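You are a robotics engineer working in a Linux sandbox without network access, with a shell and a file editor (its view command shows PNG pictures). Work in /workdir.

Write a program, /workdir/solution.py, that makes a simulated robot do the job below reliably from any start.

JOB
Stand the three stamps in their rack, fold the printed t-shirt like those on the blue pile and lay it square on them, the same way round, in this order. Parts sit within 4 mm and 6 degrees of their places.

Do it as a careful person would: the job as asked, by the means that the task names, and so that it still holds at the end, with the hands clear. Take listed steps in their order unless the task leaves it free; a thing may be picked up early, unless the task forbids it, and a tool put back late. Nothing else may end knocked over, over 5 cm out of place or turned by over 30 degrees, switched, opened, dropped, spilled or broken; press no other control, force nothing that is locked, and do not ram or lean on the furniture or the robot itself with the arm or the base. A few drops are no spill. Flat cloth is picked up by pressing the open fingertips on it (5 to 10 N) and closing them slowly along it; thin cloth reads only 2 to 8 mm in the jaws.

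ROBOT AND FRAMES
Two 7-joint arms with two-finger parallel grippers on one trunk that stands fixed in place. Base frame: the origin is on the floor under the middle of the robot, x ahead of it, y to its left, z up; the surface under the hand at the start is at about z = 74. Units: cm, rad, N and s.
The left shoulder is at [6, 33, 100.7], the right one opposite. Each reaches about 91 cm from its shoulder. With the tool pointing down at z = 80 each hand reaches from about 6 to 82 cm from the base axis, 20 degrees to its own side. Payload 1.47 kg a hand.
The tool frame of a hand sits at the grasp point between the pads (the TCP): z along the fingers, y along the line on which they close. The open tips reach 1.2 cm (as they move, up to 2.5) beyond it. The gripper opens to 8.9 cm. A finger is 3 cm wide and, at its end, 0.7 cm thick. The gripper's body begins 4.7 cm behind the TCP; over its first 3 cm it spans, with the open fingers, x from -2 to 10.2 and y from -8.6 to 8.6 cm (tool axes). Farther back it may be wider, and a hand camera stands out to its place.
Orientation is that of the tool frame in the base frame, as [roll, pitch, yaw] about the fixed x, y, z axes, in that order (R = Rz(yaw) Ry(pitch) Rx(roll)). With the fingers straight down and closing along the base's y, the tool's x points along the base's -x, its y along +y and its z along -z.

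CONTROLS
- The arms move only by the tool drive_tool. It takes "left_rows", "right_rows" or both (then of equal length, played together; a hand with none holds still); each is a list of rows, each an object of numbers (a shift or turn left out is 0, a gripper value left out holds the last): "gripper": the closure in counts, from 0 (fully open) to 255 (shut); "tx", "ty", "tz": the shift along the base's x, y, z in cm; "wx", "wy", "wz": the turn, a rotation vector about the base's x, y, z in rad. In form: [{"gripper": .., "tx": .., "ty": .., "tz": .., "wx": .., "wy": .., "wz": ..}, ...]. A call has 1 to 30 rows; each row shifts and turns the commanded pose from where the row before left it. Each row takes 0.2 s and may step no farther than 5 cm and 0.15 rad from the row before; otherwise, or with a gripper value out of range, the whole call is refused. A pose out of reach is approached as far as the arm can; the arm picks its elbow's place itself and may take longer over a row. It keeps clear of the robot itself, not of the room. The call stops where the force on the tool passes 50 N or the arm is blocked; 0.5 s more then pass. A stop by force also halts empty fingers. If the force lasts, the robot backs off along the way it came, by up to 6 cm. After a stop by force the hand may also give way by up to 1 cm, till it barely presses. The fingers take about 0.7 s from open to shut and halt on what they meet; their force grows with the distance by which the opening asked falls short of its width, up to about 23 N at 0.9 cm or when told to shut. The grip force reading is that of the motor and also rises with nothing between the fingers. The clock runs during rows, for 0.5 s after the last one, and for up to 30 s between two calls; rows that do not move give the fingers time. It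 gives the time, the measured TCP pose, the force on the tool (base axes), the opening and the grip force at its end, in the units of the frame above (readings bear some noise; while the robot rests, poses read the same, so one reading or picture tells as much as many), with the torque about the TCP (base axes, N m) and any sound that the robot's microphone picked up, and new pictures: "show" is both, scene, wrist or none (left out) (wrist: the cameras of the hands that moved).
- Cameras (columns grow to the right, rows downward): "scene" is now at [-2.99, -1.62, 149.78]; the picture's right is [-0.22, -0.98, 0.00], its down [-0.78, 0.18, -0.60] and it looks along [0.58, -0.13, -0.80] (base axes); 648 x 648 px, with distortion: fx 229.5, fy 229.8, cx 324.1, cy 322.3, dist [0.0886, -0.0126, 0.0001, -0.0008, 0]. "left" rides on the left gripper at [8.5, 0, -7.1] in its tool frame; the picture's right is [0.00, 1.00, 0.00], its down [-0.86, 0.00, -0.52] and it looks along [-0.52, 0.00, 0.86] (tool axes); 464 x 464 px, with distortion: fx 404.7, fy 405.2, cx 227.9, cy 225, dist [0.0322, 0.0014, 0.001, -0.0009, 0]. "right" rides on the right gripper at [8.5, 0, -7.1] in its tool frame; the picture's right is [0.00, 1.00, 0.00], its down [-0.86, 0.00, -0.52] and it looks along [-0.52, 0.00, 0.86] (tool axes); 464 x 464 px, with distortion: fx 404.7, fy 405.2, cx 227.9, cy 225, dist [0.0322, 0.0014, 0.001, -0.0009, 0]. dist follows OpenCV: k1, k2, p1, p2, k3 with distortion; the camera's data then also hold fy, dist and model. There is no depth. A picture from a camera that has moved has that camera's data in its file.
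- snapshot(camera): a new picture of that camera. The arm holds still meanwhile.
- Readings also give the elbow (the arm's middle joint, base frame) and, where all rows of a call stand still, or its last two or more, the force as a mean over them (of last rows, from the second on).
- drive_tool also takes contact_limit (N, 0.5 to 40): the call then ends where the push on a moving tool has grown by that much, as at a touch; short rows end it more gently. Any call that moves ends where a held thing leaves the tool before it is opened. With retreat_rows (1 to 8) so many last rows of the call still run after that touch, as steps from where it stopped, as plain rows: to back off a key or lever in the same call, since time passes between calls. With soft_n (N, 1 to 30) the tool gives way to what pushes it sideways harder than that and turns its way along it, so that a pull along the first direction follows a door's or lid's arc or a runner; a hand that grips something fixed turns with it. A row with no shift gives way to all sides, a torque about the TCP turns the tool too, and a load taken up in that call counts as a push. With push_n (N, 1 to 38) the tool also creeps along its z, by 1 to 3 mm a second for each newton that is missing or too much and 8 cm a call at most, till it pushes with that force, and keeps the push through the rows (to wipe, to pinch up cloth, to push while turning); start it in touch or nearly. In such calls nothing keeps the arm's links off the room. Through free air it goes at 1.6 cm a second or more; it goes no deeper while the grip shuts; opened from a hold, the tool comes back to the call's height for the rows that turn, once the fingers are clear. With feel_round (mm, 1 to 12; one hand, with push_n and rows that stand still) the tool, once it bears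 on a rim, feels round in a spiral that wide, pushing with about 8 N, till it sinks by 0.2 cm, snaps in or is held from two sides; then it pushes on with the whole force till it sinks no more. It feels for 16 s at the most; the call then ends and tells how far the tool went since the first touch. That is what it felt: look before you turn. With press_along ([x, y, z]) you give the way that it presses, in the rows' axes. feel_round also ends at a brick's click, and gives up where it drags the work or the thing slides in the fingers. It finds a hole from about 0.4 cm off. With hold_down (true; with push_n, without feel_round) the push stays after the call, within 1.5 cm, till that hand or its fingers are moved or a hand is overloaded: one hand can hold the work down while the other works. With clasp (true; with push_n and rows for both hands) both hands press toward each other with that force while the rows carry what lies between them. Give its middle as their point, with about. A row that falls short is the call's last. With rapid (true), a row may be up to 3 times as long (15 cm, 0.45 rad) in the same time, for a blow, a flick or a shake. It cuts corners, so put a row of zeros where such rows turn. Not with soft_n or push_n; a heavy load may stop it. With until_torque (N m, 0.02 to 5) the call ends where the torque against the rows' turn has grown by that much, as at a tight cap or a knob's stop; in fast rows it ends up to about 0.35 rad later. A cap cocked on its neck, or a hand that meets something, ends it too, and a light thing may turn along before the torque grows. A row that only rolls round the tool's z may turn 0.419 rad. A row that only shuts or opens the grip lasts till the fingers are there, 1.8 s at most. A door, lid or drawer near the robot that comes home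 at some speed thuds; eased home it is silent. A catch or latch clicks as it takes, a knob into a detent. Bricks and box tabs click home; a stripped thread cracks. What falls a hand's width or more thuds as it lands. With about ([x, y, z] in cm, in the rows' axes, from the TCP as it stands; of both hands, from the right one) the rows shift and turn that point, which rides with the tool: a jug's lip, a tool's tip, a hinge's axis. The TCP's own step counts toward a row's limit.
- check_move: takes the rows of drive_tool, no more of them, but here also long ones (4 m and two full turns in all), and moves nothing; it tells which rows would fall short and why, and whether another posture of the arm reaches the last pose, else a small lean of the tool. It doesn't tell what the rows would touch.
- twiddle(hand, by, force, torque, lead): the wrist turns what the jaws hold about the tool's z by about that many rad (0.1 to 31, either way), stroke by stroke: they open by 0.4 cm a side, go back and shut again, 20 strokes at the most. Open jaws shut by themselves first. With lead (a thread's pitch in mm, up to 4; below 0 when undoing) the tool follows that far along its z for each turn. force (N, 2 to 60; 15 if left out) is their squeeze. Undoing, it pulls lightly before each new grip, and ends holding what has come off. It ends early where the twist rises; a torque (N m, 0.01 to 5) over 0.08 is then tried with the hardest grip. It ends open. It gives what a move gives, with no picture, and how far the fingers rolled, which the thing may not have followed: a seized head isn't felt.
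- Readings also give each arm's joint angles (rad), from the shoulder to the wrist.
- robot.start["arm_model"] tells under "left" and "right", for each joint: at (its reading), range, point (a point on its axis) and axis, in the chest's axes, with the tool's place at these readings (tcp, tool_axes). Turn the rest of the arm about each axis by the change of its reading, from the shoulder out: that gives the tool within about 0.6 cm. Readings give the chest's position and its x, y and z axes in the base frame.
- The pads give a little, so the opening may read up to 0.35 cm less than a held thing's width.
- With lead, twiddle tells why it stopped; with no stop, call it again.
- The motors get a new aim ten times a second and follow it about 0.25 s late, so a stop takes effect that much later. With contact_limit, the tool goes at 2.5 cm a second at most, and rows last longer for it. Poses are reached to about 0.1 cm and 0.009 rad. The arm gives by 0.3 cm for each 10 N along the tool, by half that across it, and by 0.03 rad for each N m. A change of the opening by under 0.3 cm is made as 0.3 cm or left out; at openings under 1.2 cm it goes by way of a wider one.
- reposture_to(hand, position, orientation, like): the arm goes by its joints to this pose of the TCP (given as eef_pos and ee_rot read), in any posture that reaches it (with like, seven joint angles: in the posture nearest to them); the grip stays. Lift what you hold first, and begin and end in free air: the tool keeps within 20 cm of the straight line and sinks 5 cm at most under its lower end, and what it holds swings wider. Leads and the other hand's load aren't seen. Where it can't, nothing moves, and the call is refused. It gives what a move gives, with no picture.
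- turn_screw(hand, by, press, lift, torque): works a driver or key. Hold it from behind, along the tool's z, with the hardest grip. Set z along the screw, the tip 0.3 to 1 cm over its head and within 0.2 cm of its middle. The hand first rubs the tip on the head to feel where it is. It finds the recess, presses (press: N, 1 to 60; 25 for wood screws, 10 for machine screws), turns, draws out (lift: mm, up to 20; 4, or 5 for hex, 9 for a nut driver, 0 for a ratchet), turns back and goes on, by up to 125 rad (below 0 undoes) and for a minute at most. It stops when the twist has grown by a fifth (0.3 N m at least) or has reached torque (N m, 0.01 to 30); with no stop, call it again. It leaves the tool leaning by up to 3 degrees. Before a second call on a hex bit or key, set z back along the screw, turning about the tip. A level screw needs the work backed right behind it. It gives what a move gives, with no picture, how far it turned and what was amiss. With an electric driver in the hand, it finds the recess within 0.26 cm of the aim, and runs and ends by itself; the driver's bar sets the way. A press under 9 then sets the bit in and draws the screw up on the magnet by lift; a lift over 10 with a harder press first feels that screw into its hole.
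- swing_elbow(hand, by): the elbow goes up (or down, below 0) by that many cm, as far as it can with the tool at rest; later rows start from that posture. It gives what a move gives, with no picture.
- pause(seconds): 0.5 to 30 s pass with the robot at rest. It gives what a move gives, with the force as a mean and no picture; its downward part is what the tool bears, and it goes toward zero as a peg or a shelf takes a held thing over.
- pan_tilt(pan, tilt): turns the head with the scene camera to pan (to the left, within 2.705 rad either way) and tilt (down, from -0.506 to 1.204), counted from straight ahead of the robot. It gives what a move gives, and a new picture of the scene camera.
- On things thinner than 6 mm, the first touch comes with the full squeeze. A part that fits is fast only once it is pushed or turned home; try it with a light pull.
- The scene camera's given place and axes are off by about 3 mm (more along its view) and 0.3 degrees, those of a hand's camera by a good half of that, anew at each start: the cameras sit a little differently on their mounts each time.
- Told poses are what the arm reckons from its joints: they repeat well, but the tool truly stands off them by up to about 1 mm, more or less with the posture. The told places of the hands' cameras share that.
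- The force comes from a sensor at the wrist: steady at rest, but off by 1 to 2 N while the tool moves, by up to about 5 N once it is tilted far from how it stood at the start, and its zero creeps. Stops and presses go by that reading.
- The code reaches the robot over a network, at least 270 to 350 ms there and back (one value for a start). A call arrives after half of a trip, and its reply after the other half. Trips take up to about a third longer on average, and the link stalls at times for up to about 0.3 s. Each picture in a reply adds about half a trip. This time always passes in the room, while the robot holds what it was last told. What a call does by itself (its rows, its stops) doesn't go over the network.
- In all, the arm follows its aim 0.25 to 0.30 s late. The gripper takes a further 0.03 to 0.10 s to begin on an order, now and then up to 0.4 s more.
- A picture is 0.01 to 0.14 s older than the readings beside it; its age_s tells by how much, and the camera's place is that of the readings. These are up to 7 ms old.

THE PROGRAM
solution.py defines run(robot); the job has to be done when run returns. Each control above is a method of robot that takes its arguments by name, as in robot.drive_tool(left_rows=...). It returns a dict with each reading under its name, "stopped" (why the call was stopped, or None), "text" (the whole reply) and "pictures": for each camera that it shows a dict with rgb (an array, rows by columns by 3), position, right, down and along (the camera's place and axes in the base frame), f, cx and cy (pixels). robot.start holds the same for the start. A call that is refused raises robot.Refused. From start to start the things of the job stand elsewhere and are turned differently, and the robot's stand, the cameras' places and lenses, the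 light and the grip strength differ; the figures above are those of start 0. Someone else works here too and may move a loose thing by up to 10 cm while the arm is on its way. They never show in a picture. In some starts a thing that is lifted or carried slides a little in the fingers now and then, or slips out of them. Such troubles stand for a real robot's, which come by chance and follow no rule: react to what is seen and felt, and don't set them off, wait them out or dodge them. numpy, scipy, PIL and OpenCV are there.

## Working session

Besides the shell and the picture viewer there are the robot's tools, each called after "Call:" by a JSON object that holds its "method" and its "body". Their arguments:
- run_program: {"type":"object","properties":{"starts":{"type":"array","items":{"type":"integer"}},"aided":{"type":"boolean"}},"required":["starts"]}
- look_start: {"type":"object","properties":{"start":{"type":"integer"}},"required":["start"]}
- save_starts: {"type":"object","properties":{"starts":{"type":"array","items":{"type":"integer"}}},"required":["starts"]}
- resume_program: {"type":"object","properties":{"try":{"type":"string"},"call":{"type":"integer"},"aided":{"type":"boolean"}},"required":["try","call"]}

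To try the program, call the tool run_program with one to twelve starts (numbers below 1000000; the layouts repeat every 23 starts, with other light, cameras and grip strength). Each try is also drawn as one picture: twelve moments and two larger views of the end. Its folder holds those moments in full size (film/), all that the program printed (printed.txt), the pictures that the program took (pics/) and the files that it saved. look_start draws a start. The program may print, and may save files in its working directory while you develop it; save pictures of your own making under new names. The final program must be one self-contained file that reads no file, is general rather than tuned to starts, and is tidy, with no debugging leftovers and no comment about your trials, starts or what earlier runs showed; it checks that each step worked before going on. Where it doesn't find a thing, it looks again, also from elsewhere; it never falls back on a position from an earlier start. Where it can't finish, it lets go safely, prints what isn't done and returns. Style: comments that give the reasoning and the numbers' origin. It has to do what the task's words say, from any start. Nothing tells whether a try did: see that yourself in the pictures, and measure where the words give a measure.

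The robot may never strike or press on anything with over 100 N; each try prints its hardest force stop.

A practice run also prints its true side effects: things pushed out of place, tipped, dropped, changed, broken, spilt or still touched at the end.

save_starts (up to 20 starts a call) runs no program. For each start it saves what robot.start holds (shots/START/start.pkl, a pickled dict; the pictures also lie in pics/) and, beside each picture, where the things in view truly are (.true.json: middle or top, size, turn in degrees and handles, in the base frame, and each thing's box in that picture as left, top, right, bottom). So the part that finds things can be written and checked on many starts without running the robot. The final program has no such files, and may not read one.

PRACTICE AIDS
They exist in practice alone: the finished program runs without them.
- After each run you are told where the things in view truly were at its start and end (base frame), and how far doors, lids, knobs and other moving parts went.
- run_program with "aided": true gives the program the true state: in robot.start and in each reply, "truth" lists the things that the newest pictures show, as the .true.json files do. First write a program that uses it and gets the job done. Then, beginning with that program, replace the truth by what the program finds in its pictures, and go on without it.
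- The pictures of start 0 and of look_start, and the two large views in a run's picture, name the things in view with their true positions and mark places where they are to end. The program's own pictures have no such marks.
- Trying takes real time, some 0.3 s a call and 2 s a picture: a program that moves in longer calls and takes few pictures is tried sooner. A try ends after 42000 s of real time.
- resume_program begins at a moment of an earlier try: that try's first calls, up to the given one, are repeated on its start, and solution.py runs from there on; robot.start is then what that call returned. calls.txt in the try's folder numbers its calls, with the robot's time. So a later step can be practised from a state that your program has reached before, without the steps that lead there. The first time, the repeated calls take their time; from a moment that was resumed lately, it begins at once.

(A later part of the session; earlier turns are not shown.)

```bash
cd /workdir/dev && ls && cat p1_base.py
```

```text
a.png
b.png
c.png
e1.py
e2.py
e3.py
e4.py
e5.py
harness.py
lib0.py
m1.py
m2.py
mock.py
p1_base.py
p2_stamps.py
p3_see.py
p4_fold.py
sheet.py
t1.py
t2.py
t3.py
t4.py
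t5.py
util.py
"""Stand three stamps in their rack, then fold the t-shirt and lay it on its pile.

Lengths are in cm, angles in degrees and forces in N, all in the robot's base frame.
"""
from collections import namedtuple
from functools import cached_property
from itertools import product

import cv2
import numpy as np
from scipy import ndimage
from scipy.spatial import cKDTree
from scipy.spatial.transform import Rotation

# ------------------------------------------------------------------------------ robot

HANDS = ("left", "right")
TABLE = 74.0
TABLE_WIDTH = 140.0
SHOULDER = {"left": np.array([6, 33, 100.7]), "right": np.array([6, -33, 100.7])}
MIRROR = {"left": -1, "right": 1}  # the arms' joints count in mirrored senses
FULL_OPENING = 8.9
CAMERA_ON_TOOL = np.array([8.5, 0, -7.1])
CAMERA_SLANT = 31.0  # between a hand camera's view and the fingers

# From the arm model: the wrist's middle lies 24.7 cm behind the TCP and 7.6 cm off the
# tool's axis, and upper arm and forearm add up to 64.9 cm, of which 2 are kept in hand.
WRIST_BEHIND, WRIST_ASIDE, MAX_STRETCH = 24.7, 7.6, 62.9

# High and to the side, where a hand hides nothing on the table from the head camera.
PARKED = {"left": ((36, 36, 116), 90), "right": ((36, -48, 116), -90)}


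class Trouble(Exception):
    """A step failed and could not be put right."""


# One corner of a hand's path. The hand gets there in rows of at most `step` cm, while its
# fingers go to `opening` (None: they stay).
Waypoint = namedtuple("Waypoint", "pos rot opening step", defaults=(None, 4.5))


def spin(vector):
    """The rotation matrix of a rotation vector."""
    return Rotation.from_rotvec(vector, degrees=True).as_matrix()


def wrap(angle, period=360):
    """The angle of least size that equals `angle` up to whole periods."""
    return (angle + period / 2) % period - period / 2


def bearing(vector):
    return np.degrees(np.arctan2(vector[1], vector[0]))


def tool(yaw, lean=0.0):
    """Fingers down, the camera looking towards `yaw`; `lean` swings the tips that way."""
    return spin([0, 0, yaw]) @ spin([0, -lean, 0]) @ np.diag([-1.0, 1.0, -1.0])


def tip_length(opening):
    """How far the tips reach beyond the TCP (the fingers swing on links as they shut)."""
    return np.interp(opening, [0, 4.4, 7.0, FULL_OPENING], [2.4, 2.35, 1.75, 1.2])


def tips_at(point, rot, opening=0.0, step=4.5):
    """The waypoint that brings the middle between the fingertips to `point`."""
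    return Waypoint(np.asarray(point) - tip_length(opening) * rot[:, 2], rot, opening, step)


def raised(way, height, step=4.5):
    return way._replace(pos=way.pos + np.array([0, 0, height]), step=step)


def stretch(hand, way):
    """The least distance from shoulder to wrist that a pose needs."""
    arm = way.pos - WRIST_BEHIND * way.rot[:, 2] - SHOULDER[hand]
    along = arm @ way.rot[:, 2]
    return np.hypot(along, np.linalg.norm(arm - along * way.rot[:, 2]) - WRIST_ASIDE)


def wrist_roll(hand, way):
    """The last joint's angle with the elbow up. It ends at 175 either way, which is where
    the hand camera faces the shoulder."""
    yaw = bearing(way.rot[:, 1]) - 90
    return wrap(MIRROR[hand] * (bearing(way.pos - SHOULDER[hand]) - yaw) - 180)


class Place(namedtuple("Place", "x y z yaw")):
    """Where a thing stands: the origin of its own axes and its turn about the vertical."""

    @property
    def pos(self):
        return np.array(self[:3], float)

    def to_base(self, points):
        return np.asarray(points, float) @ spin([0, 0, self.yaw]).T + self.pos

    def to_own(self, points):
        return (np.asarray(points, float) - self.pos) @ spin([0, 0, self.yaw])

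    def shifted(self, by):
        return Place(*(self.pos + by), self.yaw)


class Arms:
    """Moves the hands through waypoints and keeps the latest readings."""

    def __init__(self, robot):
        self.robot = robot
        self.reading = robot.start
        self.table_colour = {name: Picture(data).table_colour()
                             for name, data in robot.start["pictures"].items()}

    def pose(self, hand):
        rot = Rotation.from_euler("xyz", self.reading[hand + "_ee_rot"]).as_matrix()
        return Waypoint(np.array(self.reading[hand + "_eef_pos"]), rot)

    def opening(self, hand):
        return self.reading[hand + "_gripper_width"]

    def picture(self, camera):
        """The picture that came with the last move if it is unused, else a new one."""
        data = self.reading.get("pictures", {}).pop(camera, None)
        if data is None:
            data = self.robot.snapshot(camera=camera)["pictures"][camera]
        picture = Picture(data, self.table_colour[camera])
        if camera in HANDS:
            picture.hide_fingers(self.pose(camera), self.opening(camera))
        return picture

    def rows(self, paths, split=True):
        """Rows that take each hand from where it is through its path, all in step."""
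        rows = {hand + "_rows": [] for hand in paths}
        at = {hand: self.pose(hand) for hand in paths}
        for ways in zip(*paths.values()):
            legs, count = {}, 1
            for hand, way in zip(paths, ways):
                shift = way.pos - at[hand].pos
                turn = Rotation.from_matrix(way.rot @ at[hand].rot.T).as_rotvec()
                legs[hand], at[hand] = np.r_[shift, turn], way
                if split:  # a row may turn by 0.15 rad at most
                    need = max(np.linalg.norm(shift) / way.step, np.linalg.norm(turn) / 0.14)
                    count = max(count, int(np.ceil(need)))
            for hand, way in zip(paths, ways):
                row = dict(zip(("tx", "ty", "tz", "wx", "wy", "wz"),
                               (legs[hand] / count).tolist()))
                if way.opening is not None:
                    row["gripper"] = int(round(255 * (1 - way.opening / FULL_OPENING)))
                rows[hand + "_rows"] += [row] * count
        return rows

    def can_follow(self, paths):
        reply = self.robot.check_move(**self.rows(paths, split=False))
        return "would fall short" not in reply["text"]

    def follow(self, paths, show=None, **options):
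        """Drive along {hand: [waypoints]}. False if something stopped the move."""
        rows = self.rows(paths)
        count = len(next(iter(rows.values())))
        for first in range(0, count, 30):
            if show and first + 30 >= count:
                options["show"] = show
            part = {name: some[first:first + 30] for name, some in rows.items()}
            self.reading = self.robot.drive_tool(**part, **options)
            if self.reading["stopped"]:
                return False
        return True

    def move(self, hand, *ways, **options):
        return self.follow({hand: ways}, **options)

    def is_at(self, hand, way, within=0.6):
        now = self.pose(hand)
        turn = Rotation.from_matrix(way.rot @ now.rot.T).magnitude()
        return np.linalg.norm(way.pos - now.pos) < within and turn < 0.05

    def set_fingers(self, hands, opening, **options):
        self.follow({hand: [self.pose(hand)._replace(opening=opening)] * 2 for hand in hands},
                    **options)

    def swing(self, hand, way):
        """Go through free air by the joints, to the posture with the elbow up. That keeps
        the elbows off the wall and off each other, and the joints away from their ends.
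        False if the pose is not reached."""
        like = [np.radians(MIRROR[hand] * bearing(way.pos - SHOULDER[hand])),
                0.3, 0.0, 1.7, 0.0, 1.2, np.radians(wrist_roll(hand, way))]
        try:
            self.reading = self.robot.reposture_to(
                hand=hand, position=[float(value) for value in way.pos],
                orientation=Rotation.from_matrix(way.rot).as_euler("xyz").tolist(),
                like=[float(angle) for angle in like])
        except self.robot.Refused:
            if not self.can_follow({hand: [way]}):
                return False
            self.move(hand, way)
        if way.opening is not None and abs(way.opening - self.opening(hand)) > 0.3:
            self.set_fingers([hand], way.opening)
        return self.is_at(hand, way)

    def rise(self, hands, height):
        """Lift the hands straight up to `height` over the table, where they are lower."""
        lacks = {hand: TABLE + height - self.pose(hand).pos[2] for hand in hands}
        paths = {hand: [raised(self.pose(hand), lack)] for hand, lack in lacks.items() if lack > 1}
        if paths:
            self.follow(paths)

    def travel(self, hand, way):
        """A swing may sag by 5 cm, so it starts from a height where that hits nothing."""
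        self.rise([hand], 16)
        if not self.swing(hand, way):
            raise Trouble(f"the {hand} hand cannot get to {np.round(way.pos)}")

    def park(self, hand):
        pos, yaw = PARKED[hand]
        way = Waypoint(np.array(pos, float), tool(yaw))
        if not self.is_at(hand, way):
            self.travel(hand, way)

    def look_down(self, hand, point, distance, yaw):
        """A hand picture of `point` from `distance` away: from straight above if the arm
        gets there, else from as little aslant towards the shoulder as it needs."""
        outward = bearing(point - SHOULDER[hand])
        for slant in range(0, 50, 5):
            tilt = spin(spin([0, 0, outward]) @ [0, -slant, 0])
            rot = tilt @ tool(yaw, -CAMERA_SLANT)
            way = Waypoint(point + distance * tilt[:, 2] - rot @ CAMERA_ON_TOOL, rot)
            if stretch(hand, way) < MAX_STRETCH - 1:
                break
        self.travel(hand, way)
        return self.picture(hand)


# ---------------------------------------------------------------------------- pictures

def box_corners(half_x, half_y, low, high):
    return np.array(list(product((-half_x, half_x), (-half_y, half_y), (low, high))), float)


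def fill_hull(image, pixels, value=1):
    """Paint the convex hull of some points, to a sixteenth of a pixel."""
    hull = cv2.convexHull(np.round(np.clip(pixels, -5000, 5000) * 16).astype(np.int32))
    cv2.fillConvexPoly(image, hull, value, shift=4)


def sample(image, pixels):
    """The image's values at (column, row) positions; 0 outside it."""
    return ndimage.map_coordinates(image, [pixels[..., 1], pixels[..., 0]], order=1)


class Picture:
    """A camera picture with its geometry.

    Colours are log ratios, taken against the bare table's in the same camera, so that
    neither shade nor colour cast matters. Against the table, wood is redder (red over green)
    by 0.2 to 0.3 and the cloth bluer (blue over red) by 0.75; the limits lie halfway.
    """

    def __init__(self, data, table_colour=(0.0, 0.0)):
        self.origin = np.array(data["position"], float)
        self.axes = np.array([data["right"], data["down"], data["along"]], float)
        self.focal = np.array([data["f"], data.get("fy", data["f"])])
        self.centre = np.array([data["cx"], data["cy"]])
        self.distortion = data.get("dist", np.zeros(5))
        rgb = np.asarray(data["rgb"], np.float32)
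        self.light = np.log(rgb.mean(axis=2) + 4)
        red, green, blue = cv2.split(np.log(cv2.GaussianBlur(rgb, (0, 0), 0.8) + 4))
        self.redness = red - green - table_colour[0]
        self.blueness = blue - red - table_colour[1]
        self.clear = np.ones(self.light.shape, np.float32)  # 0 where a finger is in the way

    def project(self, points):
        local = (np.asarray(points, float) - self.origin) @ self.axes.T
        depth = np.maximum(local[..., 2], 0.1)
        # The lens model bends back far outside the picture, so stop short of that.
        x, y = (np.clip(local[..., axis] / depth, -1.6, 1.6) for axis in (0, 1))
        k1, k2, p1, p2, k3 = self.distortion
        r2 = x * x + y * y
        gain = 1 + r2 * (k1 + r2 * (k2 + r2 * k3))
        bent = np.stack([x * gain + 2 * p1 * x * y + p2 * (r2 + 2 * x * x),
                         y * gain + 2 * p2 * x * y + p1 * (r2 + 2 * y * y)], axis=-1)
        return bent * self.focal + self.centre

    def onto_level(self, points, z):
        """Where the lines of sight through `points` meet the level z."""
        rays = np.asarray(points, float) - self.origin
        return self.origin + rays * (z - self.origin[2]) / rays[..., 2:]

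    def hide_fingers(self, pose, opening):
        """Mask each finger: 3 cm wide, 0.7 cm thick at its tip, thicker towards its links."""
        tip, inner = tip_length(opening), opening / 2 - 0.1
        sections = ((tip + 0.1, 1.4, 1.0), (tip - 1.2, 1.7, 1.6), (tip - 6.5, 2.0, 4.5))
        for side in (-1, 1):
            corners = [(x, side * y, z) for z, half, thick in sections
                       for x in (-half, half) for y in (inner, inner + thick)]
            fill_hull(self.clear, self.project(corners @ pose.rot.T + pose.pos), 0)

    @cached_property
    def slopes(self):
        """Slopes (across, down) of lightness and redness. The broad slopes are taken off,
        because shadows have soft edges and things sharp ones."""
        return [[ndimage.gaussian_filter(image, 1.1, order=order)
                 - ndimage.gaussian_filter(image, 4.0, order=order) for order in ((0, 1), (1, 0))]
                for image in (self.light, 2 * self.redness)]

    def edge_strength(self, pixels, along):
        """From 0 to 1, for edges in the directions `along`. It levels off at steps of more
        than about a fifth, so that no single strong edge rules a fit."""
        power = sum((sample(across, pixels) * along[:, 1] - sample(down, pixels) * along[:, 0]) ** 2
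                    for across, down in self.slopes)
        return power ** 0.75 / (power ** 0.75 + 0.045 ** 1.5)

    def table_colour(self):
        """Most of what is bright within the arms' reach is bare table."""
        plan = Plan(self, (65, -10, TABLE), 40, 1)
        light = plan.of(self.light)
        bright = plan.seen & (light > np.percentile(light[plan.seen], 90) - 0.3)
        return [np.median(plan.of(colour)[bright]) for colour in (self.redness, self.blueness)]


class Plan:
    """A picture redrawn as seen from above: a square of the level through `middle`, reaching
    `radius` to each side, with `scale` cells per cm. Columns run along x, rows along y."""

    def __init__(self, picture, middle, radius, scale):
        self.picture, self.scale = picture, scale
        self.corner = np.asarray(middle, float) - (radius, radius, 0)
        cells = np.arange(int(2 * radius * scale) + 1)
        self.points = self.to_base(np.stack(np.meshgrid(cells, cells), axis=-1))
        self.pixels = picture.project(self.points)
        self.seen = self.of(picture.clear) > 0.99

    def of(self, image):
        return sample(image, self.pixels)

    def to_base(self, cells):
        flat = np.asarray(cells, float) / self.scale
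        return self.corner + np.concatenate([flat, np.zeros_like(flat[..., :1])], axis=-1)

    def to_cells(self, points):
        """The cells behind `points`, as the camera sees them."""
        level = self.picture.onto_level(points, self.corner[2])
        return (level - self.corner)[..., :2] * self.scale

    def bare(self):
        """The table's own colour."""
        red, blue = (ndimage.median_filter(self.of(colour), 3)
                     for colour in (self.picture.redness, self.picture.blueness))
        return self.seen & (np.abs(red) < 0.05) & (np.abs(blue + 0.02) < 0.09)

    def wood(self):
        return self.seen & (self.of(self.picture.redness) > 0.12)

    def cloth(self):
        return self.seen & (self.of(self.picture.blueness) > 0.36)

    def silhouette(self, place, boxes):
        image = np.zeros(self.seen.shape, np.uint8)
        for box in boxes:
            fill_hull(image, self.to_cells(place.to_base(box_corners(*box))))
        return image > 0

    def grown(self, mask, by):
        """The mask widened by `by` cm all round."""
        return ndimage.distance_transform_edt(~mask) <= by * self.scale


class Table(namedtuple("Table", "front right left")):
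    """The table's edges: x of the front one, y of the two sides."""

    def holds(self, points):
        x, y = points[..., 0], points[..., 1]
        return (x > self.front) & (y > self.right) & (y < self.left)


def find_table(picture):
    plan = Plan(picture, (60, -15, TABLE), 100, 2)
    labels, _ = ndimage.label(ndimage.binary_opening(plan.bare(), iterations=2))
    ahead = labels[np.linalg.norm(plan.points[..., :2] - (60, -15), axis=-1) < 45]
    if not ahead.any():
        return None
    x, y, _ = plan.points[labels == np.bincount(ahead[ahead > 0]).argmax()].T
    # The top's front face has the same colour; seen from the head it adds about 1.3 cm.
    front = np.percentile(x[np.abs(y + 15) < 40], 0.3) + 1.3
    # The left edge shows against a wall of much the same colour, so go by the table's width.
    right = y[(x > front) & (x < front + 30)].min()
    return Table(front, right, right + TABLE_WIDTH)
```

```bash
cd /workdir/dev && cat p2_stamps.py
```

```text
# ----------------------------------------------------------------------- seeing stamps

# Sizes as close hand pictures show them, as boxes (half x, half y, bottom, top) in each
# thing's own axes, whose origin is the middle of its underside.
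STAMP_BLOCK = (2.3, 2.0, 0.0, 1.6)
STAMP_HANDLE = (1.0, 1.4, 1.6, 4.6)
STAMP = (STAMP_BLOCK, STAMP_HANDLE)
# Its edges (half x, half y, height, corner): the block's are rounded by about 1.5 mm and the
# handle's by 4 mm, so they show a little inside the boxes.
STAMP_RINGS = ((2.25, 1.95, 0.03, 0.25), (2.26, 1.96, 1.55, 0.25), (0.92, 1.32, 4.45, 0.45))
RACK = (3.3, 9.6, 0.0, 2.0)
POCKET = (2.4, 2.1, 0.0, 1.0)  # so a stamp has 1 mm of play on each side
POCKET_FLOORS = ((0, -6.2, 1.0), (0, 0, 1.0), (0, 6.2, 1.0))
RIM = TABLE + RACK[3]


def pockets_of(rack):
    return [Place(*floor, rack.yaw) for floor in rack.to_base(POCKET_FLOORS)]


def match_outline(plan, evidence, boxes, near, within):
    """Search turns and places up to `within` from `near` for where a wooden thing's outline
    fits best. `evidence` is 1 on wood, -1 off it and 0 where that is not known. Gives the
    place and the share of the thing's area that agrees, less any wood just around it."""
    best = (None, -1.0)
    allowed = np.linalg.norm(plan.points[..., :2] - near[:2], axis=-1) <= within
    centre = np.round((near - plan.corner)[:2] * plan.scale).astype(int)
    for yaw in range(0, 180, 5):
        inside = plan.silhouette(Place(*plan.to_base(centre)[:2], near[2], yaw), boxes)
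        around = plan.grown(inside, 1.0)
        left, top, width, height = cv2.boundingRect(around.astype(np.uint8))
        window = np.s_[top:top + height, left:left + width]
        anchor = (int(centre[0] - left), int(centre[1] - top))
        agrees, spills = (cv2.filter2D(image, -1, mask[window].astype(np.float32), anchor=anchor,
                                       borderType=cv2.BORDER_CONSTANT)
                          for image, mask in ((evidence, inside),
                                              (np.maximum(evidence, 0), around & ~inside)))
        score = np.where(allowed, (agrees - spills) / inside.sum(), -1)
        cell = np.unravel_index(score.argmax(), score.shape)
        if score[cell] > best[1]:
            best = (Place(*plan.points[cell][:2], near[2], yaw), score[cell])
    return best


def wood_evidence(plan, table):
    known = plan.seen & table.holds(plan.picture.onto_level(plan.points, TABLE))
    return (known * (2.0 * plan.wood() - 1)).astype(np.float32)


def ring(half_x, half_y, z, trim):
    """Edge marks every 1.5 mm along a level rectangle's sides, leaving out `trim` at each
    corner. A mark is two points close together, which give its place and direction."""
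    marks = []
    for side in (-1, 1):
        marks += [[(side * half_x, y, z), (side * half_x, y + 0.05, z)]
                  for y in np.arange(trim - half_y, half_y - trim, 0.15)]
        marks += [[(x, side * half_y, z), (x + 0.05, side * half_y, z)]
                  for x in np.arange(trim - half_x, half_x - trim, 0.15)]
    return np.array(marks)


def hidden_by(picture, points, place, box, margin):
    """Which points have the box, grown by `margin`, between them and the camera."""
    eye = place.to_own(picture.origin)
    rays = place.to_own(points) - eye
    corners = box_corners(*box)
    hits = (np.stack([corners[0] - margin, corners[-1] + margin])[:, None] - eye) / (rays + 1e-9)
    enters, leaves = hits.min(axis=0).max(axis=1), hits.max(axis=0).min(axis=1)
    return (enters < leaves) & (enters < 1)


def stamp_marks(picture, stamp):
    """The stamp's edges that the camera sees."""
    marks = stamp.to_base(np.concatenate([ring(*sizes) for sizes in STAMP_RINGS]))
    return marks[~hidden_by(picture, marks[:, 0], stamp, STAMP_BLOCK, -0.07)
                 & ~hidden_by(picture, marks[:, 0], stamp, STAMP_HANDLE, -0.2)]


def rack_marks(picture, rack, stamps=()):
    """The rack's edges that the camera sees: its top and foot, the pockets' rims and floors."""
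    marks = rack.to_base(np.concatenate([ring(*RACK[:2], z, 0.15) for z in RACK[2:]]))
    marks = [marks[~hidden_by(picture, marks[:, 0], rack, RACK, -0.01)]]
    for pocket in pockets_of(rack):
        floor, rim = (pocket.to_base(ring(*POCKET[:2], z, 0.15)) for z in POCKET[2:])
        at_rim = pocket.to_own(picture.onto_level(floor[:, 0], rim[0, 0, 2]))
        marks += [rim, floor[(np.abs(at_rim[:, :2]) < POCKET[:2]).all(axis=1)]]
    marks = np.concatenate(marks)
    for stamp, box in product(stamps, STAMP):
        marks = marks[~hidden_by(picture, marks[:, 0], stamp, box, 0.25)]
    return marks


def fit_edges(picture, place, marks, slack, turn_slack=0.0):
    """Shift a thing by up to `slack` and turn it by up to `turn_slack` until its edge marks lie
    on the picture's edges. Gives the new place and the edges' mean strength there (0 to 1)."""
    marks = marks[sample(picture.clear, picture.project(marks[:, 0])) > 0.99]
    if len(marks) < 20:
        return place, 0.0
    along = np.diff(picture.project(marks), axis=1)[:, 0]
    along /= np.linalg.norm(along, axis=1, keepdims=True)
    own = place.to_own(marks[:, 0])
    # A first grid of 1.5 pixels cannot step over an edge; two finer ones follow.
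    step = 1.5 * np.linalg.norm(place.pos - picture.origin) / picture.focal[0]
    turn_step = np.degrees(step / np.abs(own[:, :2]).max())
    counts = int(np.ceil(slack / step)), int(np.ceil(turn_slack / turn_step))
    for _ in range(3):
        shifts, turns = (size * np.arange(-count, count + 1)
                         for size, count in zip((step, turn_step), counts))
        shifts = np.array(list(product(shifts, shifts, [0])))
        trials = []
        for turn in turns:
            turned = place._replace(yaw=place.yaw + turn)
            pixels = picture.project(turned.to_base(own) + shifts[:, None])
            strengths = picture.edge_strength(pixels, along).mean(axis=1)
            trials.append((strengths.max(), turned.shifted(shifts[strengths.argmax()])))
        strength, place = max(trials)
        step, turn_step, counts = step / 3, turn_step / 3, (2, 2 if turn_slack else 0)
    return place, strength


def fit_stamp(picture, stamp, slack, turn_slack=0.0):
    return fit_edges(picture, stamp, stamp_marks(picture, stamp), slack, turn_slack)


def spot_rack(picture, table, near, within):
    """The rack's rough place, or None."""
    plan = Plan(picture, (*near[:2], RIM), within + 14, 2 if within > 20 else 4)
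    rack, score = match_outline(plan, wood_evidence(plan, table), [RACK],
                                np.array([*near[:2], TABLE]), within)
    return rack if score > 0.45 else None


def spot_loose_stamps(picture, table, rack):
    """Rough places of stamp-sized pieces of wood outside the rack, the clearest first."""
    plan = Plan(picture, (60, 0, RIM), 65, 3)
    light = plan.of(picture.light)
    # The shirts' print is as red as wood, but much lighter than a stamp (0.9 under the table).
    wood = (wood_evidence(plan, table) > 0) & (light < np.median(light[plan.bare()]) - 0.45)
    wood &= ~plan.grown(plan.silhouette(rack, [RACK]), 1.0)
    for pocket in pockets_of(rack):
        wood &= ~plan.grown(plan.silhouette(pocket, STAMP), 1.0)
    # Jars stand along the wall, beyond any reach with the fingers down.
    wood &= np.min([np.linalg.norm((plan.points - shoulder)[..., :2], axis=-1)
                    for shoulder in SHOULDER.values()], axis=0) < 84
    depth = ndimage.gaussian_filter(ndimage.distance_transform_edt(wood) / plan.scale, 1.0)
    spots = []
    while depth.max() > 1.1 and len(spots) < 5:  # a whole stamp is 2 cm deep
        spots.append(plan.points[np.unravel_index(depth.argmax(), depth.shape)])
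        depth[np.linalg.norm(plan.points - spots[-1], axis=-1) < 3.8] = 0
    return spots


def spot_stamp(picture, table, rack, near):
    """The place of the upright stamp at about `near`, and how well it fits (0 to 1)."""
    plan = Plan(picture, (*near[:2], RIM), 10, 8)
    evidence = wood_evidence(plan, table) * ~plan.grown(plan.silhouette(rack, [RACK]), 0.3)
    stamp, outline = match_outline(plan, evidence, STAMP, np.array([*near[:2], TABLE]), 3.0)
    if outline < 0.4:
        return None, 0.0
    fits = [fit_stamp(picture, stamp._replace(yaw=stamp.yaw + turn), 0.3, 6) for turn in (0, 90)]
    stamp, edges = max(fits, key=lambda fit: fit[1])
    note('spot_stamp', stamp, outline, [f[1] for f in fits])  #DEV
    return stamp, min(outline, edges)


def holds_stamp(picture, pocket):
    """A seated stamp shows its handle's top; the grain of an empty floor scores half that."""
    top = pocket.to_base(ring(*STAMP_RINGS[-1]))
    strength = fit_edges(picture, pocket, top, 0.1)[1]
    note('handle', strength)  #DEV
    return strength > 0.34


# ---------------------------------------------------------------------- placing stamps

class StampJob:
    """Puts the stamps into the rack with the left hand, on whose side they stand."""

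    HAND = "left"
    CARRY = 6.4  # a carried stamp's height: over the handles of those in the rack (5.6)

    def __init__(self, arms, table):
        self.arms, self.table = arms, table
        self.rack = None
        self.filled = []  # indices of the pockets that hold a stamp

    def run(self):
        for _ in range(9):  # three stamps, with two more goes at each
            self.inspect_rack()
            if len(self.filled) == 3:
                return
            stamp = self.find_stamp()
            if stamp is not None:
                self.transfer(stamp)
        self.inspect_rack()
        if len(self.filled) < 3:
            raise Trouble(f"only {len(self.filled)} of the stamps are in the rack")

    def overviews(self):
        """Pictures to search in: first the head's, then the hand's from several places."""
        self.arms.park(self.HAND)
        yield self.arms.picture("scene")
        for back, right in ((22, 35), (22, 55), (22, 18), (40, 35)):
            point = np.array([self.table.front + back, self.table.left - right, TABLE])
            yield self.look_at(point, 45)

    def look_at(self, point, distance, across=None):
        """`across` is the yaw of a thing whose y axis should run across the picture."""
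        yaw = bearing(point - SHOULDER[self.HAND]) + 125  # keeps the wrist off its ends
        if across is not None:
            yaw += wrap(across - yaw, 180)
        return self.arms.look_down(self.HAND, point, distance, yaw)

    def rack_guesses(self):
        if self.rack is not None:
            yield self.rack
        for picture in self.overviews():
            rack = spot_rack(picture, self.table, (60, 15), 50)
            if rack is not None:
                yield rack

    def inspect_rack(self):
        """Measure the rack from close above, and see which pockets are filled."""
        for guess in self.rack_guesses():
            picture = self.look_at(guess.pos, 30, across=guess.yaw)
            rack = spot_rack(picture, self.table, guess, 3.0)
            if rack is None:
                continue
            rack = rack._replace(yaw=guess.yaw + wrap(rack.yaw - guess.yaw, 180))
            stamps = [pockets_of(rack)[index] for index in self.filled]
            rack, fit = fit_edges(picture, rack, rack_marks(picture, rack, stamps), 0.7, 4)
            note('rack', rack, fit)  #DEV
            if fit > 0.4:
                self.rack = rack
                self.filled = [index for index, pocket in enumerate(pockets_of(rack))
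                               if holds_stamp(picture, pocket)]
                return
        raise Trouble("the rack was not found")

    def find_stamp(self):
        for overview in self.overviews():
            for spot in spot_loose_stamps(overview, self.table, self.rack):
                stamp, fit = spot_stamp(self.look_at(spot, 27), self.table, self.rack, spot)
                if fit > 0.42:
                    return stamp
        return None

    @staticmethod
    def grip_on(stamp, turn, lean):
        """The hand's pose on a stamp's handle, the lowest corner of the tips 5 mm over the
        block. The fingers shut along the stamp's y at a `turn` of 0 or 180, else along x."""
        rot = tool(stamp.yaw + turn, lean)
        tips = 0.5 + 1.2 * abs(np.sin(np.radians(lean))) + STAMP_BLOCK[3]
        middle = stamp.pos + (0, 0, tips + 1.1 * np.cos(np.radians(lean)))
        return Waypoint(middle - (tip_length(0) - 1.1) * rot[:, 2], rot)

    def choose_grip(self, stamp, pocket):
        """The grip that reaches both stamp and pocket with the least lean and turning. A far
        place is reached by leaning, and the stamp stays upright if both leans are the same."""
        options = []
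        for turn, flip, lean in product(range(0, 360, 90), (0, 180), (0, -12, 12, -22, 20, -35)):
            ends = (self.grip_on(stamp, turn, lean), self.grip_on(pocket, turn + flip, lean))
            rolls = [wrist_roll(self.HAND, way) for way in ends]
            need = max(stretch(self.HAND, raised(way, height))
                       for way in ends for height in (0, self.CARRY))
            if need < MAX_STRETCH and max(np.abs(rolls)) < 150:
                cost = 5 * abs(lean) + abs(rolls[0] - rolls[1]) + 0.3 * max(np.abs(rolls))
                options.append((cost, turn, flip, lean))
        if not options:
            raise Trouble("a stamp or its pocket is out of reach")
        return min(options)[1:]

    def transfer(self, stamp):
        """One go at bringing a stamp to a pocket. The caller looks at what came of it."""
        # The farthest pocket first: a leaning hand then has no stamp beneath it.
        index = max((index for index in range(3) if index not in self.filled), key=lambda index:
                    np.linalg.norm(pockets_of(self.rack)[index].pos - SHOULDER[self.HAND]))
        turn, flip, lean = self.choose_grip(stamp, pockets_of(self.rack)[index])
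        note('grip', index, turn, flip, lean)  #DEV
        handle = 2 * STAMP_HANDLE[1 if turn % 180 == 0 else 0]
        held = self.pick(stamp, turn, lean, handle)
        if held and not self.insert(held, index, turn + flip, lean) and held.is_held():
            self.set_down(stamp, turn, lean)
        now = self.arms.pose(self.HAND)._replace(opening=handle + 1.4)
        self.arms.move(self.HAND, now, now, raised(now, 4, step=2), raised(now, 12))

    def pick(self, stamp, turn, lean, handle):
        """Shut the fingers on the handle. Gives the held stamp, or None if it is not there."""
        arms, opening = self.arms, handle + 1.8
        arms.travel(self.HAND, raised(self.grip_on(stamp, turn, lean), 11))
        above = raised(self.grip_on(stamp, turn, lean), self.CARRY, step=1.5)
        arms.move(self.HAND, above._replace(opening=opening), above, show="wrist")
        # The rack will be seen from this same height, so the camera's own error cancels.
        stamp, fit = fit_stamp(arms.picture(self.HAND), stamp, 0.6, 4)
        note('pick', stamp, fit)  #DEV
        if fit < 0.42:
            return None
        grip = self.grip_on(stamp, turn, lean)
        if not arms.move(self.HAND, raised(grip, 3.5), grip, contact_limit=5, show="wrist"):
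            return None
        # Someone may have moved it meanwhile.
        if fit_stamp(arms.picture(self.HAND), stamp, 0.2)[1] < 0.35:
            return None
        arms.move(self.HAND, *[arms.pose(self.HAND)._replace(opening=width)
                               for width in (handle + 0.6, handle - 0.2, 0, 0)], show="wrist")
        if abs(arms.opening(self.HAND) - handle) > 0.35:
            return None
        # Shutting has moved the stamp to the middle between the fingers, and only that way.
        centred, _ = fit_stamp(arms.picture(self.HAND), stamp, 0.5)
        across = grip.rot[:, 1]
        held = HeldStamp(arms, self.HAND, stamp.shifted((centred.pos - stamp.pos) @ across * across))
        note('held', held.offset, (centred.pos - stamp.pos) @ grip.rot, _)  #DEV
        return held

    def carry_to(self, goal):
        """Carry at a level by rows, turning the way round that the wrist allows."""
        start = self.arms.pose(self.HAND)
        turn = bearing(goal.rot[:, 1]) - bearing(start.rot[:, 1])
        by_wrist = MIRROR[self.HAND] * (wrist_roll(self.HAND, start) - wrist_roll(self.HAND, goal))
        turn = by_wrist + wrap(turn - by_wrist)
        lifted = raised(start, goal.pos[2] - start.pos[2], step=1.5)
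        path = [Waypoint(lifted.pos + share * (goal.pos - lifted.pos),
                         spin([0, 0, (share - 1) * turn]) @ goal.rot, step=2.5)
                for share in (1 / 3, 2 / 3, 1)]
        return self.arms.move(self.HAND, lifted, *path, path[-1], show="wrist")

    def insert(self, held, index, turn, lean):
        """Bring the held stamp down into a pocket. False if it is not seated."""
        arms = self.arms
        pockets = pockets_of(self.rack)
        if not self.carry_to(self.grip_on(pockets[index]._replace(z=TABLE + self.CARRY), turn, lean)):
            return False
        picture = arms.picture(self.HAND)
        marks = rack_marks(picture, self.rack, [held.place()] + [pockets[i] for i in self.filled])
        marks = marks[np.linalg.norm(marks[:, 0] - pockets[index].pos, axis=1) < 8]
        pocket, fit = fit_edges(picture, pockets[index], marks, 0.8)
        note('pocket', pocket.pos - pockets[index].pos, fit)  #DEV
        if fit < 0.42 or not held.is_held():
            return False
        hover = held.pose_for(pocket._replace(z=RIM + 0.4))
        for _ in range(7):
            arms.move(self.HAND, hover._replace(step=1.2), hover)
            arms.move(self.HAND, hover, raised(hover, -1.9, step=0.25), contact_limit=4, show="wrist")
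            note('down', held.place().z - pocket.z, arms.pose(self.HAND).pos - hover.pos)  #DEV
            if not held.is_held():
                return False
            if held.place().z < pocket.z + 0.35:
                return arms.reading["stopped"] is not None
            hover = hover._replace(pos=hover.pos - 0.12 * self.side_that_bears(held))
        return False

    def side_that_bears(self, held):
        """Press lightly and read from the torque which side of the stamp lies on the rim.
        Gives -1, 0 or 1 along each of the stamp's level axes, as a vector in the base frame."""
        arms = self.arms
        arms.move(self.HAND, *[arms.pose(self.HAND)] * 5, push_n=5, press_along=[0, 0, -1])
        force = np.array(arms.reading[self.HAND + "_wrist_force"])
        stamp = held.place()
        torque = (100 * np.array(arms.reading[self.HAND + "_ft_torque"])
                  - np.cross(stamp.pos - arms.pose(self.HAND).pos, force))
        touch = stamp.to_own(stamp.pos + np.cross((0, 0, 1), torque) / max(force[2], 1))
        note('bears', touch, force)  #DEV
        return stamp.to_base(np.sign(touch) * (np.abs(touch) > 0.6 * np.abs(touch).max())) - stamp.pos

    def set_down(self, stamp, turn, lean):
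        """Stand the held stamp on bare table, as near as may be to where it came from."""
        plan = Plan(self.arms.picture("scene"), stamp.pos, 25, 2)
        free = plan.points[~plan.grown(~(plan.bare() & self.table.holds(plan.points)), 5)]
        for spot in sorted(free, key=lambda spot: np.linalg.norm(spot - stamp.pos)):
            if stretch(self.HAND, self.grip_on(Place(*spot, stamp.yaw), turn, lean)) < MAX_STRETCH - 1:
                stamp = Place(*spot, stamp.yaw)
                break
        grip = self.grip_on(stamp, turn, lean)
        self.carry_to(raised(grip, self.CARRY))
        self.arms.move(self.HAND, raised(grip, -0.5, step=0.4), contact_limit=4)


class HeldStamp:
    """A stamp that rides with the hand."""

    def __init__(self, arms, hand, stamp):
        self.arms, self.hand = arms, hand
        pose = arms.pose(hand)
        self.opening = arms.opening(hand)
        self.offset = (stamp.pos - pose.pos) @ pose.rot
        # The flat pads have squared the stamp to the fingers.
        self.turn = 90 * round((stamp.yaw - bearing(pose.rot[:, 1])) / 90)

    def is_held(self):
        return abs(self.arms.opening(self.hand) - self.opening) < 0.4

    def place(self):
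        pose = self.arms.pose(self.hand)
        return Place(*(pose.pos + pose.rot @ self.offset), bearing(pose.rot[:, 1]) + self.turn)

    def pose_for(self, goal):
        """The hand's pose that has the stamp at `goal`, or half a turn from it."""
        pose, now = self.arms.pose(self.hand), self.place()
        turn = spin([0, 0, wrap(goal.yaw - now.yaw, 180)])
        return Waypoint(goal.pos + turn @ (pose.pos - now.pos), turn @ pose.rot)
```

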